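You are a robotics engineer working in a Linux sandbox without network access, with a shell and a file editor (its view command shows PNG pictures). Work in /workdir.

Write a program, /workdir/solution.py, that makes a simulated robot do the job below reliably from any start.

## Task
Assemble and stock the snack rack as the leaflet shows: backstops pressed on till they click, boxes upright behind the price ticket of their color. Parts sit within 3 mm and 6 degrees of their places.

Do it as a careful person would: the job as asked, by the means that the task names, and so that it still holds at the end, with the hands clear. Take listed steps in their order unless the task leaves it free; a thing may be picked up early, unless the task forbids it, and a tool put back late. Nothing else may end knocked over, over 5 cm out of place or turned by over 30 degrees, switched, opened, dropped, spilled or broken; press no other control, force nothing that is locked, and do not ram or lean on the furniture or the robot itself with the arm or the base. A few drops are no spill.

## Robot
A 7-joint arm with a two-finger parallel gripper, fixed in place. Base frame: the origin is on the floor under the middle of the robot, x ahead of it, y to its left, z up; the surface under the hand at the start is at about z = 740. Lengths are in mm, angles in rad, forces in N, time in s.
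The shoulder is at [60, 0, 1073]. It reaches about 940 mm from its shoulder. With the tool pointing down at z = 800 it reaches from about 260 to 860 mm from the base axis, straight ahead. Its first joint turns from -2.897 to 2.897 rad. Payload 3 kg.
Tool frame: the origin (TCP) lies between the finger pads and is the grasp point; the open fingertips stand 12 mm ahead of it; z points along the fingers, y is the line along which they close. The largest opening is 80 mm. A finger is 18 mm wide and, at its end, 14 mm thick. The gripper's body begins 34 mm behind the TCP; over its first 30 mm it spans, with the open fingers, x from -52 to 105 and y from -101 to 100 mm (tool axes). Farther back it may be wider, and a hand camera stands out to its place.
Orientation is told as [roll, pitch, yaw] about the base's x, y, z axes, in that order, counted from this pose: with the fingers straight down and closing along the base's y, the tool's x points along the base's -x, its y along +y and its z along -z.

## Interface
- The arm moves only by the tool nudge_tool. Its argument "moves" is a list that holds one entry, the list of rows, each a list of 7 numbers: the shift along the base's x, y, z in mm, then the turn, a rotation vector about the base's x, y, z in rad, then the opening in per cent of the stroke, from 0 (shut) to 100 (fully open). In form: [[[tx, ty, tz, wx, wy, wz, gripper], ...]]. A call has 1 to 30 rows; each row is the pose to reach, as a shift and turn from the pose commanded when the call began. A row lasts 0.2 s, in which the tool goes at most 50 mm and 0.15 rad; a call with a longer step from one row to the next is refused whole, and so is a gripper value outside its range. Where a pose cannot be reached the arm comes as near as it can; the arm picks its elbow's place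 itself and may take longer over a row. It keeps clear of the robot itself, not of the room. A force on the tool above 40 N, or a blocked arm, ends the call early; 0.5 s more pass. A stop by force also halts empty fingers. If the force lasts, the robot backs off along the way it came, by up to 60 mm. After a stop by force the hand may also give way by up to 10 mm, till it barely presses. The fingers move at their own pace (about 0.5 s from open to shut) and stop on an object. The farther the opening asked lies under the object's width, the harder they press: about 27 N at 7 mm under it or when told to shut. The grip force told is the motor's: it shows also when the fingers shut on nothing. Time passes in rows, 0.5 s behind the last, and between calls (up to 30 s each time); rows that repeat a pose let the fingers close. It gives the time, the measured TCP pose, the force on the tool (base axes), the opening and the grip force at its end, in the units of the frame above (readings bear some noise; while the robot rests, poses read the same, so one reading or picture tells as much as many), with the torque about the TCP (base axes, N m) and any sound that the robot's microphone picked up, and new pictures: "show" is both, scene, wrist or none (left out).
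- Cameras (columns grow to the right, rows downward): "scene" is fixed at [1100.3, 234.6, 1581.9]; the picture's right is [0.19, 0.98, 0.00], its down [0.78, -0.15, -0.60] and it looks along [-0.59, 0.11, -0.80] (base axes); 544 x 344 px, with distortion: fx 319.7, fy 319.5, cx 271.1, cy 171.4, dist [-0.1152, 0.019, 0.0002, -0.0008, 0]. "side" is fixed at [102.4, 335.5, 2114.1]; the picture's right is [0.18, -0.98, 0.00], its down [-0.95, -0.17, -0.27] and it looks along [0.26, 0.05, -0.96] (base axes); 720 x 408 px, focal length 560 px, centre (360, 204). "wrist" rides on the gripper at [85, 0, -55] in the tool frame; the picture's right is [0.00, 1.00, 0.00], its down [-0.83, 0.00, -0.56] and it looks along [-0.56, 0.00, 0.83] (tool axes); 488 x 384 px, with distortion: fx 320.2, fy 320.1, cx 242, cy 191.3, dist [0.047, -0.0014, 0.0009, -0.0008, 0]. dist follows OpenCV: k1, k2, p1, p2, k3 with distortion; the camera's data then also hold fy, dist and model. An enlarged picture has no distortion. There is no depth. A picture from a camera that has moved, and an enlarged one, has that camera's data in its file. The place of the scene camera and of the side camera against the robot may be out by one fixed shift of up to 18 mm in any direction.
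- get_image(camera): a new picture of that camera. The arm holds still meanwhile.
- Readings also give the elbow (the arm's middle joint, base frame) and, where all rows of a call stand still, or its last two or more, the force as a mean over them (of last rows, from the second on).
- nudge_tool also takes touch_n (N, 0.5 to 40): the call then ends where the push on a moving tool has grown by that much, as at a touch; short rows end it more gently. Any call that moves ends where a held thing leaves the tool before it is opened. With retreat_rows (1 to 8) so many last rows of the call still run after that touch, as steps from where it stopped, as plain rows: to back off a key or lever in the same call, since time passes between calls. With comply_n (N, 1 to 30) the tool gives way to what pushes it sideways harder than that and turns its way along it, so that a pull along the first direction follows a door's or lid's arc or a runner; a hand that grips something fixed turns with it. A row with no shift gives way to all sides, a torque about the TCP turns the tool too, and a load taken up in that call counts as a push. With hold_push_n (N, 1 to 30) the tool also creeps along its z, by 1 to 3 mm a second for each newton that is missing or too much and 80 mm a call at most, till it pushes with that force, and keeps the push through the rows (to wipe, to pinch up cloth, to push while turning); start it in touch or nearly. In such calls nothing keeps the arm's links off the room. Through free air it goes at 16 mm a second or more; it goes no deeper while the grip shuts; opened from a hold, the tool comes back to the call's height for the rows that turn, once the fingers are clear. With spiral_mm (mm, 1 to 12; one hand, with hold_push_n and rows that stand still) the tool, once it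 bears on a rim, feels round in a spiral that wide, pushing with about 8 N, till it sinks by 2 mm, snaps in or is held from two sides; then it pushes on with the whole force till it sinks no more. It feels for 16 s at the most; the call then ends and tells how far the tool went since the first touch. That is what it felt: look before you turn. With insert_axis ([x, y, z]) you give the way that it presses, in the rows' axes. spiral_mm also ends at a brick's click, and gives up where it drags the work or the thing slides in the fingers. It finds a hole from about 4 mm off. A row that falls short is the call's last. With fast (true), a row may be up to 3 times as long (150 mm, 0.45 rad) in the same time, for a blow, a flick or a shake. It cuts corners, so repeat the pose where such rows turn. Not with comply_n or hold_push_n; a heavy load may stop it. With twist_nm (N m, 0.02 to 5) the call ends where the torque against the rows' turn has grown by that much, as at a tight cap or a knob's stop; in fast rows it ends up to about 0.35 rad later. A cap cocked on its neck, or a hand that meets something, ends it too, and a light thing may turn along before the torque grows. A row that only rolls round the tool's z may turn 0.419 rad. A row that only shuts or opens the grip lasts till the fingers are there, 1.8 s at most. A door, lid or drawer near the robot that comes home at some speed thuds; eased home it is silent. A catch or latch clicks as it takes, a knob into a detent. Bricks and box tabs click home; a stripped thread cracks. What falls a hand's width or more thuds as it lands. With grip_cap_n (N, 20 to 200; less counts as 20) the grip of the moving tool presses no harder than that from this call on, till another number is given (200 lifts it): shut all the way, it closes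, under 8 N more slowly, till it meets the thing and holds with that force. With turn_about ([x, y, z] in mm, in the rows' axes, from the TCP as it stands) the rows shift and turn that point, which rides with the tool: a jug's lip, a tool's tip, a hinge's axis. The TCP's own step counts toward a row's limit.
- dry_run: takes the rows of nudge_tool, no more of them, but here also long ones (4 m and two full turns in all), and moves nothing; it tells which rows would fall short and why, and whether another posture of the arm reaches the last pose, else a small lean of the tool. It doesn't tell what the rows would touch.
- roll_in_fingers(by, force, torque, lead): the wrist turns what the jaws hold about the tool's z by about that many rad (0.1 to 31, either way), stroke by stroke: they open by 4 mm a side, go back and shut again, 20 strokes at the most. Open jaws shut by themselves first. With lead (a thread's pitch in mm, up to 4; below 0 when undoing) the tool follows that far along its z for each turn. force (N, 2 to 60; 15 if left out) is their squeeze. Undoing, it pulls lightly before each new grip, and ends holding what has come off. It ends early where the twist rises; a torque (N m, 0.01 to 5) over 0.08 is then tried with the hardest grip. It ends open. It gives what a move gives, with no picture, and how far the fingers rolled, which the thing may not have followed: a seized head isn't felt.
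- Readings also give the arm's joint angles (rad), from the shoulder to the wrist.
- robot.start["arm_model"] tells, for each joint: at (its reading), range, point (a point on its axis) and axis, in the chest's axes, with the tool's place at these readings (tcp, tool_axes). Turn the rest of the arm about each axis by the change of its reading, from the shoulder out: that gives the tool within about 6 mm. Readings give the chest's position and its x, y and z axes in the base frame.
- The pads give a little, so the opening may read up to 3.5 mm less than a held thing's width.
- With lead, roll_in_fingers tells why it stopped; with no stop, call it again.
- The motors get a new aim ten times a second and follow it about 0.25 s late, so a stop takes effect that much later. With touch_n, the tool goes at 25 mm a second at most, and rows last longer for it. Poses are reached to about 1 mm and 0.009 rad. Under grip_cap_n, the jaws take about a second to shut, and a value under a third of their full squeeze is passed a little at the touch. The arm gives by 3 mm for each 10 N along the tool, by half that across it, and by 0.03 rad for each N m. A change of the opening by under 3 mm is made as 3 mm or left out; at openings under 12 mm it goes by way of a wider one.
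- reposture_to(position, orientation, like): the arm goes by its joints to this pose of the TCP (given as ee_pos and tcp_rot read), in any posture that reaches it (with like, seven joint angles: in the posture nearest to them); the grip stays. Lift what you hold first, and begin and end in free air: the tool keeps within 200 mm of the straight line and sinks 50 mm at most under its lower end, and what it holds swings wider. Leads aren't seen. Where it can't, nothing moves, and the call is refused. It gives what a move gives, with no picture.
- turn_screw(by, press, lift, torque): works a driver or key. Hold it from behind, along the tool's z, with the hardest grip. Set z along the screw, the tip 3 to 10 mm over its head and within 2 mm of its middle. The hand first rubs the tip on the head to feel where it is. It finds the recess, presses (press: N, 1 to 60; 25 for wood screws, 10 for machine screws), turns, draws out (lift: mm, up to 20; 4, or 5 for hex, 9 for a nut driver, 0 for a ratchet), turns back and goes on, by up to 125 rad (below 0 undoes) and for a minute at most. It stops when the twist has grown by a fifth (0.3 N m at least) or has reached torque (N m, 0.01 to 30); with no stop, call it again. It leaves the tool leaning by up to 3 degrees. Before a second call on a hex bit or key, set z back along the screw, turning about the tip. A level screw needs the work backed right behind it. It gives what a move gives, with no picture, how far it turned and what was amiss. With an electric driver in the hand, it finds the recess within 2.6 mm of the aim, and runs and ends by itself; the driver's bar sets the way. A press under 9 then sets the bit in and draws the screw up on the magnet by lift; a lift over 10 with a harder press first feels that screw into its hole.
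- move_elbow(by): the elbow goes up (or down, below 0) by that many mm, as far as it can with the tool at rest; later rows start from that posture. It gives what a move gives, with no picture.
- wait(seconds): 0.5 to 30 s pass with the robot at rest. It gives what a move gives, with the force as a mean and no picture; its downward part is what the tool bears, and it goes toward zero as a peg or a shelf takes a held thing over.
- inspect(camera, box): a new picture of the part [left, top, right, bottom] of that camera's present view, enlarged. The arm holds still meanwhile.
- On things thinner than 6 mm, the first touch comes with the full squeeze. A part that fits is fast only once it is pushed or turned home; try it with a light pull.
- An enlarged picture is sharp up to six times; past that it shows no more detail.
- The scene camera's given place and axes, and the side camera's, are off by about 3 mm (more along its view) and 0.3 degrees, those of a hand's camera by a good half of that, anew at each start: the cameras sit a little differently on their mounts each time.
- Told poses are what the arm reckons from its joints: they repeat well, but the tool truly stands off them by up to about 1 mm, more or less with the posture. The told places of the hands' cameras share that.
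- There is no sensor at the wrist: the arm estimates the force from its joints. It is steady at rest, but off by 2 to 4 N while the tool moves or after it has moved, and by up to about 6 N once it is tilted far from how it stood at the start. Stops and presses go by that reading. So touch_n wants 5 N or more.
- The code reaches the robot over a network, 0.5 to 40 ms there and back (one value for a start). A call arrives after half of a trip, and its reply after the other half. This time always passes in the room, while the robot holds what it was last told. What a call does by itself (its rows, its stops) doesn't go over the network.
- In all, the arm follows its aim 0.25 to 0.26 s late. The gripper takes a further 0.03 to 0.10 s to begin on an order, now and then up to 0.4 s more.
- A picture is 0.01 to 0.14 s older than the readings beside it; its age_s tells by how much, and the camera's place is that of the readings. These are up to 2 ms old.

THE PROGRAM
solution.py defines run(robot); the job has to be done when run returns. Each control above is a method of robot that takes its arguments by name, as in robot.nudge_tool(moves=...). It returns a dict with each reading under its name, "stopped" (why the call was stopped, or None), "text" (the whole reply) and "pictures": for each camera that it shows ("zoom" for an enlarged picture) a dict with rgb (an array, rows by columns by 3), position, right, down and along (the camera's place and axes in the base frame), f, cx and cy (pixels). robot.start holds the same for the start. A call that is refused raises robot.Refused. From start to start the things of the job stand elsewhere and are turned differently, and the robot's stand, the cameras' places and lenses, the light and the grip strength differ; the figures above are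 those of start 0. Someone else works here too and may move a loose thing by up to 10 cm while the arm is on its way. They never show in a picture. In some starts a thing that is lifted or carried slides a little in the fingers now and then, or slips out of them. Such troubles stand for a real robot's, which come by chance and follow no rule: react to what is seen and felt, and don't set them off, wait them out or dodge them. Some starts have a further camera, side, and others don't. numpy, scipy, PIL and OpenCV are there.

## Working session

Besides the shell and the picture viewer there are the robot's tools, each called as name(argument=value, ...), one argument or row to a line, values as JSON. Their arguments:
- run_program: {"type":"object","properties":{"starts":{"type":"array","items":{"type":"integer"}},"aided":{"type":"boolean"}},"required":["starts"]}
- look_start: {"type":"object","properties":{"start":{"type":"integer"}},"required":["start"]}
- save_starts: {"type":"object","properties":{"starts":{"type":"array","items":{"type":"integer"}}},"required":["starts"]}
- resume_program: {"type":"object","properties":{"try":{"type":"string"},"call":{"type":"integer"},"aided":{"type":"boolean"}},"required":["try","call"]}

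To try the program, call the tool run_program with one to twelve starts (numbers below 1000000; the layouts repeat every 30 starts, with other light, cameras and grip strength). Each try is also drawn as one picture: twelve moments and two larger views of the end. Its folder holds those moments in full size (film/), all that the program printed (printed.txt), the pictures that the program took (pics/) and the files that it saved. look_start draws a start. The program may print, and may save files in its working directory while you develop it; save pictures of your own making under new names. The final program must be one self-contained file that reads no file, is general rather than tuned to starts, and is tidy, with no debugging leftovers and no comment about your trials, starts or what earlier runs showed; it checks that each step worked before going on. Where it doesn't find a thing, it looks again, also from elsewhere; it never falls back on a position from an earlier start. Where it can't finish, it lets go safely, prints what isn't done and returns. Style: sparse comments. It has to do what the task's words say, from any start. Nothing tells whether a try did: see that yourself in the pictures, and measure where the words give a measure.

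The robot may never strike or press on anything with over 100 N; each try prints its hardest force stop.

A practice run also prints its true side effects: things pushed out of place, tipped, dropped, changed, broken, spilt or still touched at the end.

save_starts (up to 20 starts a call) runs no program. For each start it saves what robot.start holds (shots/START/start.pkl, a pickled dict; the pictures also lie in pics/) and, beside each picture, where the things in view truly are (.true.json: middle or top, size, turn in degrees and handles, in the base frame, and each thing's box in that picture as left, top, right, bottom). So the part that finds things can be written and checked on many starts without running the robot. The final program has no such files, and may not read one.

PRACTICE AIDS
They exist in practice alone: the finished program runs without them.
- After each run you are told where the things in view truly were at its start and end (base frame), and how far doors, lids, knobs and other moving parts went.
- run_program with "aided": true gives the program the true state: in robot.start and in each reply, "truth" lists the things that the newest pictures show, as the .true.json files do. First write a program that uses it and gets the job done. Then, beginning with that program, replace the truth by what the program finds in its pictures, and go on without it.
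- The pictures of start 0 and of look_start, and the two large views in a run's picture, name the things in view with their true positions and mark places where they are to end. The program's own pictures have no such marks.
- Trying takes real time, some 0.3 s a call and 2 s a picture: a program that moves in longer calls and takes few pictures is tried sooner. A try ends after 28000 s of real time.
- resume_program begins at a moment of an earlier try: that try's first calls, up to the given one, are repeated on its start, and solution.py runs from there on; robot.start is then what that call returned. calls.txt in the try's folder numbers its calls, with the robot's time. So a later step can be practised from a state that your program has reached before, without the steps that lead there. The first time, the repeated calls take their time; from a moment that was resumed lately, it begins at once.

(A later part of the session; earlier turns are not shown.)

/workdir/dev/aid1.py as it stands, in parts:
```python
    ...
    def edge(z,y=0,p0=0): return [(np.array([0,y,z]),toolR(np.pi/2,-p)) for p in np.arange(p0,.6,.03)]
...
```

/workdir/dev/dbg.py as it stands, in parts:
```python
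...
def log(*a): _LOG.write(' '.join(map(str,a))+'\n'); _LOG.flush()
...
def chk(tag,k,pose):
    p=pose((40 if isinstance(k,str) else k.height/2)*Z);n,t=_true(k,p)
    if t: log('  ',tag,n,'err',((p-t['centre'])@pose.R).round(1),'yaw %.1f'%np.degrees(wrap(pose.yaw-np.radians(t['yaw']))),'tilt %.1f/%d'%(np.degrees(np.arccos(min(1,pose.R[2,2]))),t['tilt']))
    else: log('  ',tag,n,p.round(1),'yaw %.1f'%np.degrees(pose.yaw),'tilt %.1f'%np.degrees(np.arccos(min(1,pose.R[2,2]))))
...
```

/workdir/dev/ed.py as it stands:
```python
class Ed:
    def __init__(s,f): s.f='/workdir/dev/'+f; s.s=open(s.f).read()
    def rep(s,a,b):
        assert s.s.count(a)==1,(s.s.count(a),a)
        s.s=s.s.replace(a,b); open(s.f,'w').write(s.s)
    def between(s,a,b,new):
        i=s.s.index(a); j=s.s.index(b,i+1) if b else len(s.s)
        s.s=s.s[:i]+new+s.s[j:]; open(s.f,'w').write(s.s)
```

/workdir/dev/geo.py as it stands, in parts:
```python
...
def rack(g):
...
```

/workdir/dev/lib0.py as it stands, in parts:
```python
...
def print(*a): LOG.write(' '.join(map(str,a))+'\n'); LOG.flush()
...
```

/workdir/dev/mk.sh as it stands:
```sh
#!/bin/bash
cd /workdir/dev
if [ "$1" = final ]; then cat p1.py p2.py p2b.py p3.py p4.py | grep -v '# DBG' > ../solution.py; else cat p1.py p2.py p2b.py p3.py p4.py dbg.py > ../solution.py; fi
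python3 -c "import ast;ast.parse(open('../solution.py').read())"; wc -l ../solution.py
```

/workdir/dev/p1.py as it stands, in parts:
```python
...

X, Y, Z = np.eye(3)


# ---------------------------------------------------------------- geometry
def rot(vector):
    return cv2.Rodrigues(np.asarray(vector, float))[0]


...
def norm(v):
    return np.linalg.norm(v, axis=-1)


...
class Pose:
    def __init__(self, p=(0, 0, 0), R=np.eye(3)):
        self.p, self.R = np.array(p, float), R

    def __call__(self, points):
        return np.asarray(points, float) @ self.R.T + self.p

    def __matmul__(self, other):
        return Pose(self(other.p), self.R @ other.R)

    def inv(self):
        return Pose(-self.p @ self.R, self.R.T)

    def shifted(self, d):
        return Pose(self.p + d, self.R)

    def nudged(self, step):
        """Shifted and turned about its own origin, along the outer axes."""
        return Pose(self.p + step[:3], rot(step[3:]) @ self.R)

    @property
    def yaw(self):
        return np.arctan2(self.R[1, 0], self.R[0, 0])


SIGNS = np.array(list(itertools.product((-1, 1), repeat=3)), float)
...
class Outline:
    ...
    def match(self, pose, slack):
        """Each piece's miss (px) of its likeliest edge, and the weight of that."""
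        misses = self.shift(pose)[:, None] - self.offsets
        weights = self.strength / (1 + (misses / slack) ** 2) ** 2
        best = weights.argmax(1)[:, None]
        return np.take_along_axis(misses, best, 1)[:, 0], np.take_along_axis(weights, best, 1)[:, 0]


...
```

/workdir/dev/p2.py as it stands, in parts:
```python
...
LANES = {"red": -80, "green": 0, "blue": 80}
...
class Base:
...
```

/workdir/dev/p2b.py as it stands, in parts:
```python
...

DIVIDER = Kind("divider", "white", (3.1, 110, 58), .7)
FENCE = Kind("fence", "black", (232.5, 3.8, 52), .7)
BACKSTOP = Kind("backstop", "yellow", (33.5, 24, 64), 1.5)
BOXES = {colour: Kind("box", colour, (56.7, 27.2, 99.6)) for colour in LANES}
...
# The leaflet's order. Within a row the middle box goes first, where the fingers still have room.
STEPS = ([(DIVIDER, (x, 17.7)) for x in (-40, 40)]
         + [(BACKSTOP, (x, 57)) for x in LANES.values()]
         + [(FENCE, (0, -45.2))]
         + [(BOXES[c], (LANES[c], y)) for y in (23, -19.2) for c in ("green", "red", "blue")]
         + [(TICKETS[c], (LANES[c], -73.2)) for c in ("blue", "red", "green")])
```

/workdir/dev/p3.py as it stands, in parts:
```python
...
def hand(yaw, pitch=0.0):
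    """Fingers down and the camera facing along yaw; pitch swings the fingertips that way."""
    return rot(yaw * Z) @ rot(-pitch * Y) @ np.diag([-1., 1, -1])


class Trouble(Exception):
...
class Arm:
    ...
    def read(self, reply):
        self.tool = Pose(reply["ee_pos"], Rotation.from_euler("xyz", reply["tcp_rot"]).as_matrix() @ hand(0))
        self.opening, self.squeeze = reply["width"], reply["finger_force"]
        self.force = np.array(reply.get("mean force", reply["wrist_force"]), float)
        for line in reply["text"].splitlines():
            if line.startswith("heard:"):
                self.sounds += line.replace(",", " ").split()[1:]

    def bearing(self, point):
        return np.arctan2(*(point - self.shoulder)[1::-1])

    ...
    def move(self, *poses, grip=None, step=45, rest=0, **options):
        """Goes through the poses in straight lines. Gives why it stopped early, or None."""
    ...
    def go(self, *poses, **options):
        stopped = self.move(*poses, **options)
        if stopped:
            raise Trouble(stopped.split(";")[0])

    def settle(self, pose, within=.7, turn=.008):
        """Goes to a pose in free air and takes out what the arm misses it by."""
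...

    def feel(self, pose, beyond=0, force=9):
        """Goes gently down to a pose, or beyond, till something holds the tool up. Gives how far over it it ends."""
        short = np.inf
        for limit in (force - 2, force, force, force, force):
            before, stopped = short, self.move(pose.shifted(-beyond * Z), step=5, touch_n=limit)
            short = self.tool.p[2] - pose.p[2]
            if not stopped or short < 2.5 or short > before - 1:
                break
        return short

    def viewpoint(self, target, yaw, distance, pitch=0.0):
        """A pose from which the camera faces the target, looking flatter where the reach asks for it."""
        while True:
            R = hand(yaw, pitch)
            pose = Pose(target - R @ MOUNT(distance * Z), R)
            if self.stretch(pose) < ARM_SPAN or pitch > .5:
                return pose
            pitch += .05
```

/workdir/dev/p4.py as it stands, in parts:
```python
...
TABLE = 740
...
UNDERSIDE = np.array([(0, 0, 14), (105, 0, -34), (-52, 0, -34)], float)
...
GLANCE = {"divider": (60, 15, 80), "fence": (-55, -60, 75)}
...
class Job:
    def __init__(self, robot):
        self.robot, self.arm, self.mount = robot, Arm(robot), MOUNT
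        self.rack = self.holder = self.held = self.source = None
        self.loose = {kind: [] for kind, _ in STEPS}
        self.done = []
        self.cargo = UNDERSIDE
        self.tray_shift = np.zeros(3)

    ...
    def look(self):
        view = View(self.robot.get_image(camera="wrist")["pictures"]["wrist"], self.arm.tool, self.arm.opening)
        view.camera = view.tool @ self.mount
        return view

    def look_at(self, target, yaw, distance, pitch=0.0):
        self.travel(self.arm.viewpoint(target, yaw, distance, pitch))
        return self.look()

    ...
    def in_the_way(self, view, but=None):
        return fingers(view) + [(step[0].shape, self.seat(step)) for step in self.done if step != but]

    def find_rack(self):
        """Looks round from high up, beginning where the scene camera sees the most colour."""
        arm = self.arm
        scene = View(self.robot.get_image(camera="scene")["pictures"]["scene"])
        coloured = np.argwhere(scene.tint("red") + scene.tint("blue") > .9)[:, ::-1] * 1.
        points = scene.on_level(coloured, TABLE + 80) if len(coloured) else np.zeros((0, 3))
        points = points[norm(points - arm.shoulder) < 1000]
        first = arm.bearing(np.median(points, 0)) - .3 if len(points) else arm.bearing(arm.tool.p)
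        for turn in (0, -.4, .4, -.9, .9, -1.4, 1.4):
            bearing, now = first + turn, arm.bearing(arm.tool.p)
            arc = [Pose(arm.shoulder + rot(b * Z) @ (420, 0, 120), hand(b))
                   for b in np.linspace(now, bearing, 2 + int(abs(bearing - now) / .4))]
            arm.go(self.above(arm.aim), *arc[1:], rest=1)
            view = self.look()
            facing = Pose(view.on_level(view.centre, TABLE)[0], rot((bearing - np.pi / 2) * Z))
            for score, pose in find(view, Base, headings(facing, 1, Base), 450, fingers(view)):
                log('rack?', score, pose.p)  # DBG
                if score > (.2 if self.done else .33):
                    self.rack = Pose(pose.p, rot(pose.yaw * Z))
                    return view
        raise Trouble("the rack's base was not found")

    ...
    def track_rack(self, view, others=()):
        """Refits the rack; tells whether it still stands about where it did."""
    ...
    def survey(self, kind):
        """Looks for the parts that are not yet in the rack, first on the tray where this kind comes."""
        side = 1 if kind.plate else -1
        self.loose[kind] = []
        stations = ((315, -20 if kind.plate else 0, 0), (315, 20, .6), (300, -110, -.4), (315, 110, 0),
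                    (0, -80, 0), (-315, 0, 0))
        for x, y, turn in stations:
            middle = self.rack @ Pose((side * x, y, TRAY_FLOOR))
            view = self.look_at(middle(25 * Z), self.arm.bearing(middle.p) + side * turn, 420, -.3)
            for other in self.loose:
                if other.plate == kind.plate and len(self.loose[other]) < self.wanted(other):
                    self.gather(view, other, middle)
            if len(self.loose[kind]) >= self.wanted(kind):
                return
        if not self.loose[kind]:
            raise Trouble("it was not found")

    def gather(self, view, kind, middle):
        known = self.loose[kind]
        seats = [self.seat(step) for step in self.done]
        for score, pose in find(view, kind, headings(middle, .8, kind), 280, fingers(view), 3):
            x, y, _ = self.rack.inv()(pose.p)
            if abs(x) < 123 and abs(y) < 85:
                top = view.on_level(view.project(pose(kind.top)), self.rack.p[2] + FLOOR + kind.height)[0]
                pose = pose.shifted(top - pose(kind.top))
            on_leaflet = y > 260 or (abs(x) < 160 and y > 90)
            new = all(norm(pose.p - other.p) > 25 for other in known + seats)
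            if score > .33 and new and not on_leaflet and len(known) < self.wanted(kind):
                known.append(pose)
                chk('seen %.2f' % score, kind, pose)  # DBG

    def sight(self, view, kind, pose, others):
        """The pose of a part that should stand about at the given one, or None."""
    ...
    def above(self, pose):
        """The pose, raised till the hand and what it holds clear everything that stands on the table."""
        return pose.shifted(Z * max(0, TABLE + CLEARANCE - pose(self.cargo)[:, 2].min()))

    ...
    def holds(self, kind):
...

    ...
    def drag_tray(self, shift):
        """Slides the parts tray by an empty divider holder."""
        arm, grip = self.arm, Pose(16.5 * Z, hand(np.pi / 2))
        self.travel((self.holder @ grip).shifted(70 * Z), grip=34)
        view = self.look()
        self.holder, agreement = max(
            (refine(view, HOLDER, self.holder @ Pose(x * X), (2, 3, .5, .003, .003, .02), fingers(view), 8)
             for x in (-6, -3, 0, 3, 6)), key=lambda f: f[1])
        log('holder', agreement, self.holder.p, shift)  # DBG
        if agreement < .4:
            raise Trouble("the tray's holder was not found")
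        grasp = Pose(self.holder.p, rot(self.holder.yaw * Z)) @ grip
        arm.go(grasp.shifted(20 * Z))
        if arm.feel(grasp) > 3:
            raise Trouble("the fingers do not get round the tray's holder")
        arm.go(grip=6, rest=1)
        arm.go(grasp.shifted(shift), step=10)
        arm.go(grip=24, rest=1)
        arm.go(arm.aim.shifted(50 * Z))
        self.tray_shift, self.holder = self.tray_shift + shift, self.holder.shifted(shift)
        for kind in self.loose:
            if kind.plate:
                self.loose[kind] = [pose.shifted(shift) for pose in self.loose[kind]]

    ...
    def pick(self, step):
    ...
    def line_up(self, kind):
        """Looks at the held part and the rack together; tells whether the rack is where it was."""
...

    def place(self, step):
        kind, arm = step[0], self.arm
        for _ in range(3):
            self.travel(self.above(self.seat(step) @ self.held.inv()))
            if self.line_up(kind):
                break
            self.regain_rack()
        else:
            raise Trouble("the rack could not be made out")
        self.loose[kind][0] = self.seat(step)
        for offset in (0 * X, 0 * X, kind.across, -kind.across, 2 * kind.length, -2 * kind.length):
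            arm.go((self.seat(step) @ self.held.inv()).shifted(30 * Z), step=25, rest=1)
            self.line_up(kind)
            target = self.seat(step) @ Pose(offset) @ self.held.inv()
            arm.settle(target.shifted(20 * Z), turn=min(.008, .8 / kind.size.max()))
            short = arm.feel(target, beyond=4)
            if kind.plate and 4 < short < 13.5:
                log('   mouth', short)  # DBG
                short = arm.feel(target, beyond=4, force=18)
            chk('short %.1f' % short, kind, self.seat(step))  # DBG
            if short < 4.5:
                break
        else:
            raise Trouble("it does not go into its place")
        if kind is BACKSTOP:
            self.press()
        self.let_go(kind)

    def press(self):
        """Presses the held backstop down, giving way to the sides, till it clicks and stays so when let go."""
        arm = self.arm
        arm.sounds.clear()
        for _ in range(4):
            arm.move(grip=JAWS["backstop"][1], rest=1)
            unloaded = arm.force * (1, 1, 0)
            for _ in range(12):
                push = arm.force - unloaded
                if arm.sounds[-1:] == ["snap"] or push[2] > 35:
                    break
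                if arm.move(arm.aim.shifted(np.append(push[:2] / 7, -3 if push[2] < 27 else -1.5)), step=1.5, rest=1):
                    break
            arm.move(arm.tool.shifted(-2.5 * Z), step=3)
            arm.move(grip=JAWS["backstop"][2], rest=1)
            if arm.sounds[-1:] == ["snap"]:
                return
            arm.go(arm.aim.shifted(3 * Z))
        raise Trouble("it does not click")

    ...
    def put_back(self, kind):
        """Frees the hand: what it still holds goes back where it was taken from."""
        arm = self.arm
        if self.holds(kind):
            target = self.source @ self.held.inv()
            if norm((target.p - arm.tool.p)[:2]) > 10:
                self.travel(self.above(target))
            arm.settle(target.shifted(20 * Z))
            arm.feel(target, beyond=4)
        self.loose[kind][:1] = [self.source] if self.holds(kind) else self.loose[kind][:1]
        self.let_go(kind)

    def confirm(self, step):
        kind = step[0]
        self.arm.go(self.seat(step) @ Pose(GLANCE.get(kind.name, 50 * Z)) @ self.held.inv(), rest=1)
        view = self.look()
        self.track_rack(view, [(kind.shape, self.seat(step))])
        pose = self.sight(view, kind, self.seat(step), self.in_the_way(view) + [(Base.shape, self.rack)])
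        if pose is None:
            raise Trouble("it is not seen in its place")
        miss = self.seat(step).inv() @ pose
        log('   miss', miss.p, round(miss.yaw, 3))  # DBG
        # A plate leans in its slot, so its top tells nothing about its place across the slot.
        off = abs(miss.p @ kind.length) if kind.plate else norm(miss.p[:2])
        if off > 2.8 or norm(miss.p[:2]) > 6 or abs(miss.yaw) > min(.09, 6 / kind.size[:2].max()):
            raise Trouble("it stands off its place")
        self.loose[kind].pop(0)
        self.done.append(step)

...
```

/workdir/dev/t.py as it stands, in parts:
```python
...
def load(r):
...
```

```bash
cd /workdir; for r in runs/012*; do echo $r; grep -E "PROBE|TROUB" $r/log.txt | sed 's/  */ /g; s/PROBE //'; done
```

```text
runs/012_start3
divider across 0 pre [-0.1 0.2 16.4] post [ 0.1 -0.2 3.3] False [-1.2 -1.6 -0.1] 1
divider across 0.7 pre [ 0.8 0.1 17. ] post [ 0.3 -0.1 4.2] False [-2.9 -3.2 1.4] 1
divider across -0.7 pre [-0.7 0.3 16.9] post [-0.7 -0. 12.3] True [ 1.3 -1.8 1.5] 1
divider across 1.4 pre [ 0.9 0.2 17.1] post [ 0.5 0.2 11. ] True [-0.8 -2.8 -0.2] 1
divider across -1.4 pre [-0.9 0.2 16.8] post [-0.7 0.1 11.2] True [-0.5 -0.4 -0.6] 1
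divider across 2.1 pre [ 1.9 0.3 17. ] post [ 1.7 -0.4 14.1] True [-2.5 -1.5 0. ] 1
divider across -2.1 pre [-1.5 0.3 16.8] post [-0.6 -0.3 7.3] True [ 1.5 -2.4 2.1] 1
divider across 2.8 pre [ 2.5 0. 17.9] post [ 0.9 -0.1 11.1] True [-4. -2.7 -0.2] 1
divider across -2.8 pre [-3. 0.6 16.4] post [-3.2 0.5 14.7] True [-1. -2.2 0.9] 0
divider length 0 pre [ 0.4 0. 16.6] post [ 0. -0.3 4.3] False [-2.7 -1.4 0.7] 0
divider length 0.7 pre [ 0. 0.5 17. ] post [ 0.1 0.3 10.8] True [-2.3 -2.7 -0.1] 0
divider length -0.7 pre [-0.7 -0.6 16.4] post [-0.1 -0.1 3.5] False [-1.4 -1.4 1.6] 0
divider length 1.4 pre [-0.2 1.5 16.9] post [ 0.1 0.9 11.7] True [-0.1 -1.9 0.9] 0
divider length -1.4 pre [-0.3 -1.3 16.8] post [ 0.3 -0.6 12.2] True [-0.4 -1.7 0.3] 0
divider length 2.1 pre [ 0.1 2.5 16.9] post [-0.2 2.9 13.7] True [-1.1 -1.3 0.2] 1
divider length -2.1 pre [ 0.2 -2.2 17. ] post [-0.1 -1.2 12.9] True [-0.1 -2. 1.6] 1
divider length 2.8 pre [ 0.4 2.1 17.3] post [ 0.3 2.1 13.6] True [-2.5 -1. 0.8] 1
divider length -2.8 pre [ 0.1 -3. 16.6] post [-0.1 -2.8 14.2] True [-2.9 -0.1 0.7] 0
fence across 0 pre [ 0.1 0.1 17.4] post [-0.2 -0.2 4.2] False [-2.5 -0.2 -0.9] 0
fence across 0.7 pre [-0.8 0.9 17. ] post [-0.5 0.5 10.6] True [-0.7 -1.1 0.3] 0
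fence across -0.7 pre [ 0.1 -0.5 17.3] post [-0.1 -0.5 4.4] False [-2. -2.1 -0.7] 0
fence across 1.4 pre [ 0.1 1.6 17. ] post [-0.4 0.9 10.2] True [-1.5 -2.8 -0.3] 0
fence across -1.4 pre [-0.1 -1.5 17.3] post [ 0. -0.3 4.1] False [-1. -2.8 0.2] 0
fence across 2.1 pre [-0.3 2.2 17.4] post [-0.5 1.6 11.7] True [-0.8 -3.1 1.2] 0
fence across -2.1 pre [-0.7 -2. 16.8] post [-0.4 -1.2 9.9] True [-0.4 -2.5 -0.3] 0
fence across 2.8 pre [-0.5 2.9 17.3] post [-0.1 2.7 13.1] True [-0.4 -1.4 0.9] 0
fence across -2.8 pre [-0. -3. 17.2] post [ 0.1 -1.5 10.4] True [-0.3 -2.3 2.8] 0
fence length 0 pre [ 0.2 -0.4 17.3] post [ 0. -0.3 4.5] False [ 1.5 -1.6 -0.8] 0
fence length 0.7 pre [ 1. 0. 16.9] post [-0. -0.2 8.3] True [-3.1 -1.9 -0.4] 0
fence length -0.7 pre [-0.8 0.1 17.7] post [-0.4 -0. 4.3] False [-0.6 -1.3 0.3] 0
fence length 1.4 pre [ 1.1 -0.3 16.3] post [ 0.9 -0.1 9.7] True [-1.6 -2.1 0.5] 1
fence length -1.4 pre [-0.6 0.2 17.5] post [-0.6 0.6 10.8] True [-1.2 -3. 2.1] 1
fence length 2.1 pre [ 2.5 0.1 17.1] post [1.6 0.4 9.7] True [ 0.1 -2.8 1.5] 1
fence length -2.1 pre [-2.6 -0.1 17.4] post [-2.1 -0. 11.5] True [ 0.9 -2. 1.4] 0
fence length 2.8 pre [ 3. -0.4 16.8] post [2.8 0.1 6.4] True [-0.5 -2.7 2.1] 3
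fence length -2.8 pre [-2.7 0.2 17.5] post [-2.5 -0.2 12.7] True [ 0.8 -2.6 0. ] 2
TROUBLE it stands off its place
fence across 0 pre [ 0.2 -0.2 17. ] post [-0.1 0.1 3.8] False [-4. -2.8 1.6] 1
fence across 0.7 pre [ 0.6 0.3 16.7] post [-0.1 0.2 4.5] True [-1.9 -4.3 1.3] 1
fence across -0.7 pre [ 0.1 -0.7 17.4] post [-0.2 -0.7 4.8] False [-1.1 -4. 0. ] 1
fence across 1.4 pre [ 0.2 1.7 17.1] post [-0.2 0. 7.5] True [-4. -0.9 0.1] 1
fence across -1.4 pre [-0.3 -0.2 17.7] post [-0.6 -0.8 4.6] False [-0.9 -1.2 0.3] 1
fence across 2.1 pre [-0.1 2.4 16.7] post [ 0.1 2.5 14.1] True [ 0.1 -2.5 1.9] 1
fence across -2.1 pre [-0.5 -2.7 17.4] post [-0.4 -1.3 9.2] True [-1.5 -1.9 1.5] 1
fence across 2.8 pre [ 0.2 2.4 17.4] post [ 0.1 2.5 12.7] True [-0.4 -2.7 -0.6] 0
fence across -2.8 pre [ 0.2 -3.2 16.8] post [-0.3 -2.1 11.2] True [-0.8 -2.3 0.7] 0
fence length 0 pre [ 0.2 -0.3 16.7] post [ 0.1 -0.7 4. ] False [-0.5 -1.5 -1.2] 0
fence length 0.7 pre [ 0.5 -0.1 17.1] post [ 0.4 -0.5 4.2] False [-2.7 -1.8 1.2] 0
fence length -0.7 pre [-0.5 0.2 16.6] post [-0.3 0.1 9. ] True [ 0.4 -3.3 1.4] 0
fence length 1.4 pre [ 1.4 -0.4 16.6] post [ 0.6 -0.7 8.3] True [-0.8 -1.9 1. ] 0
fence length -1.4 pre [-1.6 -0. 17.5] post [-1. -0.6 7.8] True [-0.2 -2.5 -2. ] 1
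fence length 2.1 pre [ 1.9 0.1 16.6] post [ 0.9 -0.2 8.8] True [-1.7 -1.2 0.4] 0
fence length -2.1 pre [-2.3 -0.3 17.3] post [-1.1 -0. 9.4] True [-0.5 -3. -0.5] 1
fence length 2.8 pre [ 2.8 0.2 17.8] post [ 1.5 0.1 10.2] True [-4.3 -2.7 0. ] 0
fence length -2.8 pre [-2.7 -0. 17.3] post [-2.6 0.1 12.1] True [ 0.2 -2.1 -1.6] 0
ticket across 0 pre [ 0.2 0.3 17. ] post [-0.1 -0.1 4.3] False [-1.5 -0.6 0.3] 1
ticket across 0.7 pre [ 0.1 0.7 16.6] post [ 0.1 0.5 10.5] True [-2.3 -2.9 0.2] 1
ticket across -0.7 pre [-0. -0.9 17. ] post [-0.3 -0.1 4.4] False [-1.6 -0.1 1.9] 1
ticket across 1.4 pre [ 0.3 1.6 16.7] post [-0.2 0.1 10.5] True [ 0. -2.3 0.7] 1
ticket across -1.4 pre [-0.3 -1.7 16.7] post [ 0.2 -0.4 4.6] False [-0.8 1.1 -0.8] 0
ticket across 2.1 pre [-0.4 3.1 16.9] post [-0.8 2.4 13.9] True [-2. -3. -1.1] 1
ticket across -2.1 pre [-0.3 -2.7 17.1] post [-0.1 -1.6 11.1] True [-1.4 0.1 0.2] 1
ticket across 2.8 pre [ 0.2 2.9 17.2] post [-0.1 2.5 13.9] True [-1. -1.2 3.2] 1
ticket across -2.8 pre [-0.3 -3.2 17.1] post [-0.4 -1.9 11.6] True [-1.6 -2.7 1.4] 1
ticket length 0 pre [ 0.2 0.3 17. ] post [ 0.4 -0.7 3.8] False [-0.3 -0.5 -2.7] 1
ticket length 0.7 pre [ 1.1 -0.5 16.9] post [ 0.3 -0.7 10.6] True [-1.6 -2.4 -1.8] 1
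ticket length -0.7 pre [-0.8 -0.1 17.1] post [-0.1 -0.5 3.2] False [ 2.1 -2.7 1.9] 0
ticket length 1.4 pre [ 1.3 -0.1 16.9] post [ 0.3 -0.1 10.6] True [-1.4 -1.9 1.7] 0
ticket length -1.4 pre [-0.7 0.5 17.6] post [-0.4 -0. 10.6] True [-0.1 -3.1 -1.2] 0
ticket length 2.1 pre [ 2. -0. 17.7] post [ 1.1 -0.3 11.4] True [-2.8 -2. 0.1] 0
ticket length -2.1 pre [-2.5 -0.4 17.1] post [-1.4 -0. 12.3] True [ 0.4 -3. 0.6] 0
ticket length 2.8 pre [ 3. -0.2 17.3] post [ 2.8 -0.2 14. ] True [-0.3 -2.4 0.1] 0
ticket length -2.8 pre [-3.5 -0.3 16.6] post [-3. -0.7 14. ] True [-1.3 -1.8 2.6] 0
runs/012_start4
divider across 0 pre [-1. -0. 16.7] post [-0.1 -0. 11.3] True [ 1.7 -0.6 1.4] 1
divider across 0.7 pre [ 0.5 -0.4 16.9] post [ 0.3 -0.5 10.2] True [-0.2 -0.8 1. ] 1
divider across -0.7 pre [-0.9 0.2 17.7] post [ 0.4 -0.3 10.1] True [-0.4 -2.9 0.8] 1
divider across 1.4 pre [ 0.8 -0.5 17. ] post [ 0.9 0.2 12.5] True [-0.4 0.3 2.3] 1
divider across -1.4 pre [-1.6 0.3 17.1] post [-1.7 0.4 14.3] True [-0.8 0.4 2.1] 1
divider across 2.1 pre [ 2. 0.4 16.7] post [ 0.9 -0.3 3.9] False [-2.6 -1. 1.3] 1
divider across -2.1 pre [-1.8 -0. 17.4] post [-2.3 -0.1 14.7] True [-0.8 0.1 1. ] 1
divider across 2.8 pre [ 2.7 0. 16.5] post [ 1.5 -0.1 12.3] True [-0.5 1.4 0.7] 1
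divider across -2.8 pre [-2.9 0.2 17.1] post [-3. -0. 15.2] True [0.3 1.5 0.6] 1
divider length 0 pre [-0.1 0.2 17.3] post [ 0.4 -0.2 10.1] True [-0.9 1.1 0.5] 1
divider length 0.7 pre [-0.1 0.8 16.9] post [ 0.6 0.2 10.9] True [0.4 1.2 1. ] 1
divider length -0.7 pre [-0.5 0. 17.1] post [ 0.2 -0.3 4.6] False [ 1.8 2.5 -0.2] 1
divider length 1.4 pre [-0.1 2.2 16.9] post [-0.4 2.1 13.7] True [-1.5 -0.8 1.9] 1
divider length -1.4 pre [-0.1 -1. 16.8] post [ 0.6 -0.9 5.1] False [-0.6 2.9 0.3] 1
divider length 2.1 pre [-0.4 2. 16.7] post [-0.3 1.6 13.6] True [-0.8 0.4 0.4] 1
divider length -2.1 pre [-0.7 -2.3 16.6] post [-0.2 -1.6 12.3] True [-1. 1.4 -0.1] 1
divider length 2.8 pre [-0.2 2.7 17.2] post [-0.1 3.3 13.7] True [-0.8 0.2 0.9] 1
divider length -2.8 pre [ 0.2 -2.4 16.6] post [ 0.3 -2.4 13.3] True [0.3 2. 0.3] 1
fence across 0 pre [ 0. 0. 16.9] post [ 0.3 -0.6 4. ] False [-1.1 1.6 0.7] 0
fence across 0.7 pre [-0.1 0.7 16.6] post [-0. -0.2 9.9] True [-0.4 0.2 -0.4] 0
fence across -0.7 pre [-0.2 -0.5 16.5] post [-0.2 -0.7 3.3] False [-0.8 1.8 0. ] 0
fence across 1.4 pre [-0.3 1.8 17.3] post [-0.4 1.8 13.9] True [0.4 0.1 0. ] 1
fence across -1.4 pre [-0.2 -1.7 16.7] post [ 0. -0.7 9.6] True [-1.1 1.1 -0.5] 0
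fence across 2.1 pre [ 0.2 2.3 16.4] post [-0.3 2.6 13.9] True [-0.9 1.1 0.3] 0
fence across -2.1 pre [-0.3 -2.5 16.9] post [-0.2 -1.1 3.4] False [-2.2 5.3 0. ] 1
fence across 2.8 pre [-0. 2.5 16.9] post [ 0.8 3.7 14. ] True [-0.9 1.1 -0.2] 0
fence across -2.8 pre [ 0.4 -3.6 16.7] post [ 0.3 -3.3 14.2] True [-0.4 0.7 0.8] 0
fence length 0 pre [ 0. -0.1 16.4] post [-0.1 -0.7 8.3] True [-0.9 1.6 -1.3] 0
fence length 0.7 pre [ 0.9 0.3 17.7] post [ 0.1 -0.7 7.5] True [-0.6 1.8 -1.9] 2
fence length -0.7 pre [-0.9 0.1 16.5] post [-0.9 -0.4 3.9] False [ 0.7 -0.2 -0.8] 1
fence length 1.4 pre [ 1. -0.2 17.1] post [ 0.2 -0.1 7.9] True [-3.5 0.7 0.5] 2
fence length -1.4 pre [-1.3 0. 16.8] post [-1.4 0.3 12.7] True [0.2 1.4 0.5] 1
fence length 2.1 pre [ 2. 0.4 16.7] post [ 2. -0.3 6. ] True [-0.7 -0.2 2.2] 3
fence length -2.1 pre [-2.3 -0.4 17.4] post [-2.3 -0. 5. ] True [-0.8 0.5 -0.6] 3
fence length 2.8 pre [ 2.4 -0. 16.8] post [ 2.8 -0.4 6. ] True [-0.4 1.1 1.4] 3
fence length -2.8 pre [-2.3 -0.2 16.9] post [-2. -0.5 5.3] True [-0.1 1.8 1. ] 3
ticket across 0 pre [ 0.2 0.2 17. ] post [ 0.3 -0.1 4.2] False [0.3 1.4 1.1] 0
ticket across 0.7 pre [ 0.3 1.5 16.9] post [ 0.6 0.6 10.8] True [-2.1 1.7 0.8] 0
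ticket across -0.7 pre [ 0.2 -0.7 17.1] post [ 0.2 -0.2 3.9] False [-0.7 1.9 0.9] 0
ticket across 1.4 pre [ 0.4 1. 16.6] post [ 0.6 0.6 11. ] True [-1. 0.3 0. ] 0
ticket across -1.4 pre [ 0.1 -1.1 16.8] post [-0.2 -0.4 4. ] False [-0.3 5. 2. ] 0
ticket across 2.1 pre [-0. 2.5 16.7] post [ 0. 2.7 13.4] True [0.2 1.9 1.9] 0
ticket across -2.1 pre [-0.1 -2.3 17.9] post [ 0.4 -0.8 11. ] True [-1.5 1.1 1.2] 0
ticket across 2.8 pre [-0.2 3. 17.1] post [-0.2 3.3 13.5] True [0. 1.4 2. ] 0
ticket across -2.8 pre [-0.3 -2.7 17.7] post [-0.3 -0.9 5.9] True [-0.8 4.3 1.2] 1
ticket length 0 pre [-0.4 0.1 16.8] post [ 0.4 0.3 12.4] True [0.7 0.8 1. ] 2
ticket length 0.7 pre [ 0.8 -0.2 17. ] post [ 0.5 -0.6 10.9] True [-0.9 1.2 1.8] 1
ticket length -0.7 pre [-0.2 0.2 17.5] post [ 0.2 -0.7 10.5] True [-0.7 -0.7 0.6] 2
ticket length 1.4 pre [ 1.2 0.7 17.1] post [ 0.5 -0.5 10.4] True [-1.7 1.7 1.3] 2
ticket length -1.4 pre [-1.2 0.1 17. ] post [-1.4 0.2 11.5] True [0. 0.6 1.3] 1
ticket length 2.1 pre [ 1.9 0.2 16.9] post [ 1.3 -0.1 12. ] True [-1.3 -0.1 2.7] 1
ticket length -2.1 pre [-2.4 -0.2 17.6] post [-1.1 -0.3 11.6] True [0.1 2.1 2. ] 1
ticket length 2.8 pre [ 2.6 -0.2 16.4] post [ 2.7 -0.3 13.7] True [-1.4 1.5 -0.2] 1
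ticket length -2.8 pre [-3.1 -0.1 16.8] post [-2.9 -0.2 13.5] True [-0.8 1.5 2. ] 1
```

```bash
cd /workdir; ls runs/011_start9/film; sed -n 216,226p runs/011_start9/log.txt | cut -c1-160; grep -B8 TROUB runs/012_start3/log.txt | cut -c1-150; grep -A6 holder runs/011_start8/log.txt | cut -c1-150
```

```text
00_0s.png
01_19s.png
02_44s.png
03_61s.png
04_85s.png
05_107s.png
06_136s.png
07_171s.png
08_214s.png
09_255s.png
10_315s.png
11_391s.png
      #137 t=168 12 [-128.1 -207.2  -27.7] g34.0  [691.1, -350.7, 829.8] F [0.7, -0.4, -1.0] w 33.8 0.0 
      #138 pic 37 wrist
holder 0.903997622712239 [ 691.83 -350.61  743.31] [-97.98   2.11  -0.  ]
      #139 t=169 2 [  0.5   0.4 -50.1] g34.0  [691.5, -350.9, 778.9] F [0.8, 0.0, -0.4] w 33.8 0.2 
      #140 t=171 5 [  0.   0. -20.] g34.0 {'touch_n': 7} [691.8, -351.0, 759.8] F [0.5, -0.3, -1.4] w 33.8 0.1 
      #141 t=172 2 [0. 0. 0.] g6.0  [691.8, -350.9, 759.7] F [1.1, -0.2, -1.5] w 9.1 16.6 
      #142 t=175 10 [-98.    2.1   0. ] g6.0  [593.9, -348.5, 759.8] F [2.4, -0.3, 0.5] w 9.1 16.6 
      #143 t=176 2 [0. 0. 0.] g24.0  [593.5, -348.5, 759.8] F [1.4, -0.5, -0.5] w 24.3 0.0 
      #144 t=177 2 [ 0.  0. 50.] g24.0  [593.5, -348.4, 809.9] F [0.3, -0.1, -0.3] w 24.3 0.0 
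      #145 t=181 18 [76.1  5.2 48.9] g26.0  [669.8, -342.9, 858.7] F [1.4, 0.0, 0.6] w 24.3 0.0 
      #146 pic 38 wrist
   short 1.4 fence err [ 1.3  0.9 -5.4] yaw 0.0 tilt 0.0/2
      #241 t=307 2 [0. 0. 0.] g16.0  [397.1, 351.2, 796.5] F [-1.9, 0.7, -1.0] w 15.9 0.0 
      #242 t=308 3 [ 0.  0. 32.] g16.0  [397.3, 351.0, 828.9] F [-1.9, 0.4, 0.0] w 15.9 0.1 
      #243 t=310 4 [-81.2   5.   41.6] g16.0  [316.4, 355.5, 870.1] F [0.0, -1.2, -0.9] w 15.9 0.1 
      #244 pic 21 wrist
   track 0.76 base err [ 1.7  0.7 -0.8] yaw 0.0 tilt 0.0/0
   sight 0.63 fence err [-7.4  0.3 -1.3] yaw -0.1 tilt 1.4/0
   miss [-7.98  0.7  -0.54] -0.003
TROUBLE it stands off its place
holder 0.9002033400381586 [739.09 227.48 744.09] [-56.58 -47.7   -0.  ]
      #132 t=158 2 [  0.3   0.2 -50.2] g34.0  [739.3, 227.1, 780.9] F [0.7, -1.2, -0.6] w 33.9 0.1 
      #133 t=160 5 [  0.   0. -20.] g34.0 {'touch_n': 7} [739.3, 227.4, 760.0] F [0.5, -0.7, 0.2] w 33.9 0.0 
      #134 t=162 2 [0. 0. 0.] g6.0  [739.2, 227.5, 760.2] F [0.4, -0.6, 0.1] w 9.2 17.0 
      #135 t=164 8 [-56.6 -47.7   0. ] g6.0  [682.6, 179.8, 760.0] F [1.0, -0.2, 0.0] w 9.2 16.8 
      #136 t=165 2 [0. 0. 0.] g24.0  [682.6, 179.9, 760.0] F [1.5, -0.6, -0.7] w 24.1 0.1 
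      #137 t=166 2 [ 0.  0. 50.] g24.0  [682.4, 179.9, 810.7] F [-0.2, 0.7, -0.8] w 24.1 0.2 
--
holder 0.8910568112186136 [682.74 180.09 743.94] [56.58 47.7  -0.  ]
      #323 t=382 2 [  0.2   0.3 -50.2] g34.0  [682.8, 180.2, 780.9] F [0.1, -1.6, -0.9] w 33.9 0.1 
      #324 t=383 5 [  0.   0. -20.] g34.0 {'touch_n': 7} [682.6, 179.8, 760.6] F [0.9, -1.0, -0.8] w 33.9 0.0 
      #325 t=385 2 [0. 0. 0.] g6.0  [682.5, 179.7, 760.5] F [0.9, -1.1, -0.6] w 9.2 16.2 
      #326 t=387 8 [56.6 47.7  0. ] g6.0  [738.8, 227.9, 760.3] F [0.0, -2.2, -0.9] w 9.2 17.0 
      #327 t=388 2 [0. 0. 0.] g24.0  [738.8, 227.8, 760.4] F [0.9, -1.4, -1.3] w 24.1 0.1 
      #328 t=389 2 [ 0.  0. 50.] g24.0  [738.5, 228.0, 809.7] F [-0.6, -1.5, -1.1] w 24.1 0.0 
```

View /workdir/runs/011_start9/film.png

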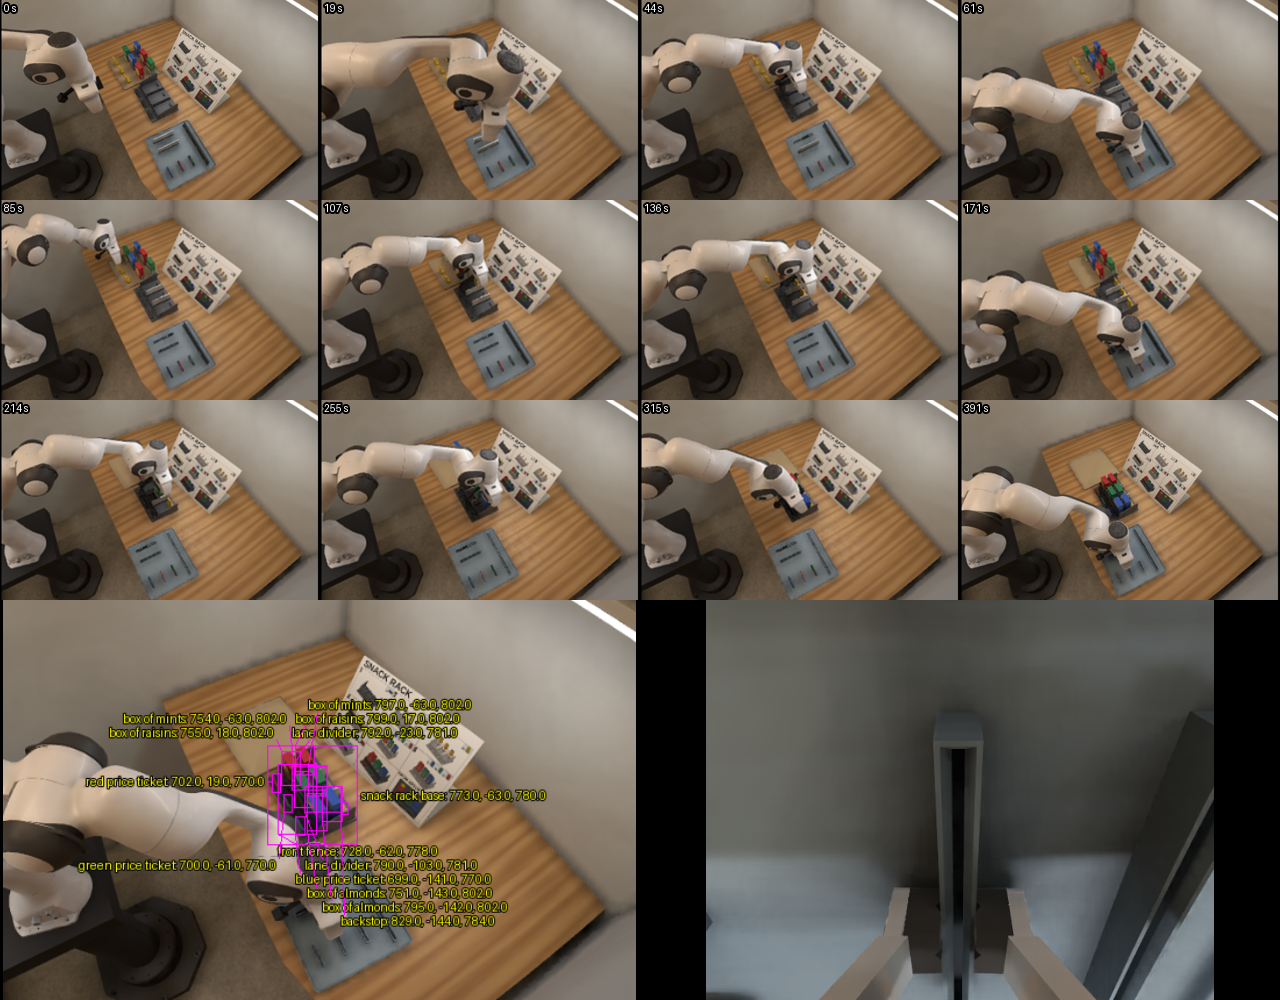

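```bash
cd /workdir; python3 - <<'E'
import sys; sys.path.insert(0,'dev')
from ed import Ed
e=Ed('p2b.py')
e.rep("(x, 17.7)","(x, 17.4)"); e.rep("(0, -45.2)","(0, -45.6)"); e.rep("-73.2))","-73.6))")
e=Ed('p3.py')
e.between("    def feel(self","    def viewpoint",'''    def feel(self, pose, beyond=0):
        """Goes down to a pose, or beyond, till something holds the tool up. Gives how far over it it ends."""
        short = np.inf
        for limit in (7, 9, 9, 9, 9):
            before, stopped = short, self.move(pose.shifted(-beyond * Z), step=5, touch_n=limit)
            short = self.tool.p[2] - pose.p[2]
            if not stopped or short < 2.5 or short > before - 1:
                break
        return short

    def ease_in(self, pose):
        """Like feel, but too gently to turn a plate in the fingers, and following a slot's chamfer to the side."""
        heights = [np.inf] * 2
        for _ in range(9):
            stopped = self.move(pose.shifted(-Z), step=.8, touch_n=5.5)
            heights.append(self.tool.p[2] - pose.p[2])
            if not stopped or heights[-1] < 2.5 or heights[-1] > heights[-3] - .5:
                break
            pose = pose.shifted((self.tool.p - pose.p) * LEVEL)
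            self.go(pose.shifted((heights[-1] + .5) * Z))
        return heights[-1]

''')
e=Ed('p1.py'); e.rep("X, Y, Z = np.eye(3)\n","X, Y, Z = np.eye(3)\nLEVEL = X + Y\n")
e=Ed('p4.py')
e.rep("self.rack = self.holder =","self.rack = self.layout = self.holder =")
e.rep('''                    self.rack = Pose(pose.p, rot(pose.yaw * Z))
                    return view''','''                    self.rack = Pose(pose.p, rot(pose.yaw * Z))
                    self.layout = self.layout or self.rack
                    return view''')
e.rep("middle = self.rack @ Pose((side * x","middle = self.layout @ Pose((side * x")
e.rep('''            on_leaflet = y > 260''','''            x, y, _ = self.layout.inv()(pose.p)
            on_leaflet = y > 260''')
e.rep('''        arm.go(grasp.shifted(shift), step=10)
        arm.go(grip=24, rest=1)
        arm.go(arm.aim.shifted(50 * Z))
''','''        stopped = arm.move(grasp.shifted(4 * Z), grasp.shifted(shift + 4 * Z), grasp.shifted(shift), step=8)
        shift = (arm.tool.p - grasp.p) * LEVEL if stopped else shift
        arm.move(grip=24, rest=1)
        arm.move(arm.aim.shifted(50 * Z))
''')
e.rep('"""Slides the parts tray by an empty divider holder."""','"""Shifts the parts tray by an empty divider holder, lifted a little so as not to catch on the table\'s edge."""')
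e.between("        for offset in (0 * X, 0 * X","            chk('short",'''        for across, along in ((0, 0), (0, 0), (1.5, 0), (-1.5, 0), (0, 2.5), (0, -2.5), (0, 5), (0, -5)):
            arm.go((self.seat(step) @ self.held.inv()).shifted(30 * Z), step=25, rest=1)
            self.line_up(kind)
            short = self.lower(kind, self.seat(step) @ Pose(across * kind.across + along * kind.length))
''')
e.rep("            if short < 4.5:\n","            if short < (3.5 if kind.plate else 4.5):\n")
e.rep('''    def place(self, step):''','''    def lower(self, kind, seat):
        """Sets the held part down; gives how far over the seat it stops."""
        arm, target = self.arm, seat @ self.held.inv()
        arm.settle(target.shifted(18 * Z), turn=min(.008, .8 / kind.size.max()))
        return arm.ease_in(target) if kind.plate else arm.feel(target, beyond=4)

    def place(self, step):''')
e.rep('''            arm.settle(target.shifted(20 * Z))
            arm.feel(target, beyond=4)
        self.loose[kind][:1] = [self.source] if self.holds(kind) else self.loose[kind][:1]
''','''            self.lower(kind, self.source)
            self.loose[kind][:1] = [self.source]
''')
e.rep("arm.force * (1, 1, 0)","arm.force * LEVEL")
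e.between("    def confirm(self, step):",None,'''    def judge(self, view, step):
        """Where the part of a step is seen, if at all, and whether that is its place."""
        kind, seat = step[0], self.seat(step)
        pose = self.sight(view, kind, seat, self.in_the_way(view, step) + [(Base.shape, self.rack)])
        if pose is None:
            return None, False
        miss = seat.inv() @ pose
        log('   miss', miss.p, round(miss.yaw, 3))  # DBG
        # A plate is held true by the slot that it was felt to sink into, though its top may lean.
        return pose, norm(miss.p[:2]) < (10 if kind.plate else 2.7) and abs(miss.yaw) < .085

    def confirm(self, step):
        kind = step[0]
        self.arm.go(self.seat(step) @ Pose(GLANCE.get(kind.name, 50 * Z)) @ self.held.inv(), rest=1)
        view = self.look()
        self.track_rack(view, [(kind.shape, self.seat(step))])
        if not self.judge(view, step)[1]:
            raise Trouble("it is not seen in its place")
        if kind is BACKSTOP and not self.arm.clicked:
            raise Trouble("it came loose again")
        self.loose[kind].pop(0)
        self.done.append(step)

    def do(self, step):
        try:
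            log('STEP', step[0].name, step[0].colour, step[1])  # DBG
            self.pick(step)
            self.place(step)
            self.confirm(step)
        except Trouble:
            log('TROUBLE', __import__('sys').exc_info()[1])  # DBG
            persist(self.put_back, step[0])
            raise

    def straighten_boxes(self):
        """Looks down each lane and sets anew any box that has been pushed off its place."""
        for kind in BOXES.values():
            lane = [step for step in self.done if step[0] is kind]
            view = self.look_at(self.rack((LANES[kind.colour], -20, 60)), self.rack.yaw + np.pi / 2, 215, -.2)
            self.track_rack(view)
            for step, (pose, good) in [(step, self.judge(view, step)) for step in lane]:
                if not good:
                    self.done.remove(step)
                    self.loose[kind] = [pose or self.seat(step)]
                    persist(self.do, step)

    def return_tray(self):
        if self.tray_shift.any():
            self.drag_tray(-self.tray_shift)
        if norm(self.tray_shift) > 20:
            raise Trouble("the parts tray is not back in its place")

    def withdraw(self):
        """Lets go of whatever is still held, once it bears on something, and raises the hand."""
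        arm = self.arm
        if arm.squeeze > 2:
            arm.feel(arm.aim.shifted((TABLE - arm.aim(self.cargo)[:, 2].min()) * Z), beyond=8)
            arm.move(grip=arm.opening + 8, rest=1)
        self.cargo = UNDERSIDE
        arm.move(self.above(arm.aim).shifted(60 * Z), step=25)


def persist(action, *arguments, tries=5):
    for tries_left in reversed(range(tries)):
        try:
            return action(*arguments)
        except Trouble:
            log('AGAIN', action.__name__, __import__('sys').exc_info()[1])  # DBG
            if not tries_left:
                raise


def run(robot):
    job = Job(robot)

    def attempt(task, action, *arguments):
        try:
            persist(action, *arguments)
            return True
        except (Trouble, robot.Refused) as trouble:
            print(f"could not {task}: {trouble}")
            job.withdraw()
            return False

    if attempt("find the rack", job.calibrate):
        for step in STEPS:
            if not attempt(f"fit the {step[0]}", job.do, step):
                break
            if step[0].name == "box" and not any(map(job.wanted, BOXES.values())):
                attempt("straighten the boxes", job.straighten_boxes)
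        attempt("put the parts tray back", job.return_tray)
        job.withdraw()
    missing = [f"{kind} at x = {x}, y = {y}" for kind, (x, y) in STEPS if (kind, (x, y)) not in job.done]
    print("not done: " + "; ".join(missing) if missing else "The rack is assembled and stocked.")
''')
e=Ed('p3.py')
e.rep('''    def bearing(self''','''    @property
    def clicked(self):
        return [sound for sound in self.sounds if sound in ("snap", "pop")][-1:] == ["snap"]

    def bearing(self''')
e=Ed('p4.py')
e.rep('''if arm.sounds[-1:] == ["snap"] or push''','''if arm.clicked or push''')
e.rep('''if arm.sounds[-1:] == ["snap"]:''','''if arm.clicked:''')
e=Ed('p2b.py')
e.rep('''

DIVIDER = ''','''
    def __str__(self):
        return f"{self.colour} {self.name}"


DIVIDER = ''')
E
bash dev/mk.sh; grep -rl "truly" runs/011_start8 | head
cat > dev/gr.py <<'E'
# grade aided runs by their last truth
import sys,pickle,re,numpy as np
G={'lane divider':[(-40,17.7,781),(40,17.7,781)],'front fence':[(0,-45.5,778)],'backstop':[(x,57,784) for x in(-80,0,80)]}
for n,c,x in(('raisins','red',-80),('mints','green',0),('almonds','blue',80)):
    G['box of '+n]=[(x,23,802),(x,-19.2,802)];G[c+' price ticket']=[(x,-73.5,770)]
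def grade(T):
    b=[t for t in T if 'base' in t['name']][0];a=np.radians(b['yaw']);R=np.array([[np.cos(a),-np.sin(a)],[np.sin(a),np.cos(a)]]);bad=[];E=[]
    for n,gs in G.items():
        for g in gs:
            c=[(np.r_[np.subtract(t['centre'],b['centre'])[:2]@R,t['centre'][2]]-g,t) for t in T if t['name']==n]
            if not c: bad.append(n+' unseen');continue
            e,t=min(c,key=lambda c:np.linalg.norm(c[0]));dy=(t['yaw']-b['yaw']+180)%360-180
            if 'box' in n:E.append(e[:2])
            if np.linalg.norm(e)>2.9 or abs(e[2])>.6 or abs(dy)>4 or t.get('tilt',0)>4: bad.append('%s %s %s yaw%d tilt%d'%(n,g[:2],e.round(1),dy,t.get('tilt',0)))
    return bad,np.array(E)
if __name__=='__main__':
  A=[]
  for d in sys.argv[1:]:
    tr=pickle.load(open(d+'/tr.pkl','rb'));T={}
    for e in tr:
        for n in {t['name'] for t in e['truth']}:
            c=[t for t in e['truth'] if t['name']==n]
            if len(c)==len(G.get(n,[0])):T[n]=c
    bad,E=grade(sum(T.values(),[]));L=open(d+'/log.txt').read().split('\n');st='';tb=[];n=0
    for l in L:
        if l.startswith('STEP'):st=l[5:]
        m=re.match(r'\s+#(\d+)',l);n=m[1] if m else n
        if l.startswith('AGAIN'):tb.append('#%s %s: %s'%(n,st,l[6:70]))
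    sh=[float(l.split()[1]) for l in L if l.startswith('   short')]
    print(d[5:],'OK' if not bad else bad[:4],'boxmax %.1f'%np.linalg.norm(E,axis=1).max(),'shorts',[s for s in sh if s>3.4],L[-2])
    for t in tb[:8]:print('     ',t)
    if len(E)==6 and abs(E).max()<8:A.append(E)
  if A: print('box mean',np.mean(A,0).round(1).tolist(),'sd',np.std(A,0).mean(0).round(1))
E
python3 dev/gr.py runs/011_start[89]
```

```text
1050 ../solution.py
runs/011_start8/solution.py
011_start8 OK boxmax 1.5 shorts [] real 645 cpu 12
011_start9 OK boxmax 1.7 shorts [] real 627 cpu 11
box mean [[-0.3, 0.7], [-0.3, -0.0], [-0.6, 1.0], [-0.4, 0.4], [-1.3, 0.7], [-0.3, -0.8]] sd [0.4 0.4]
```

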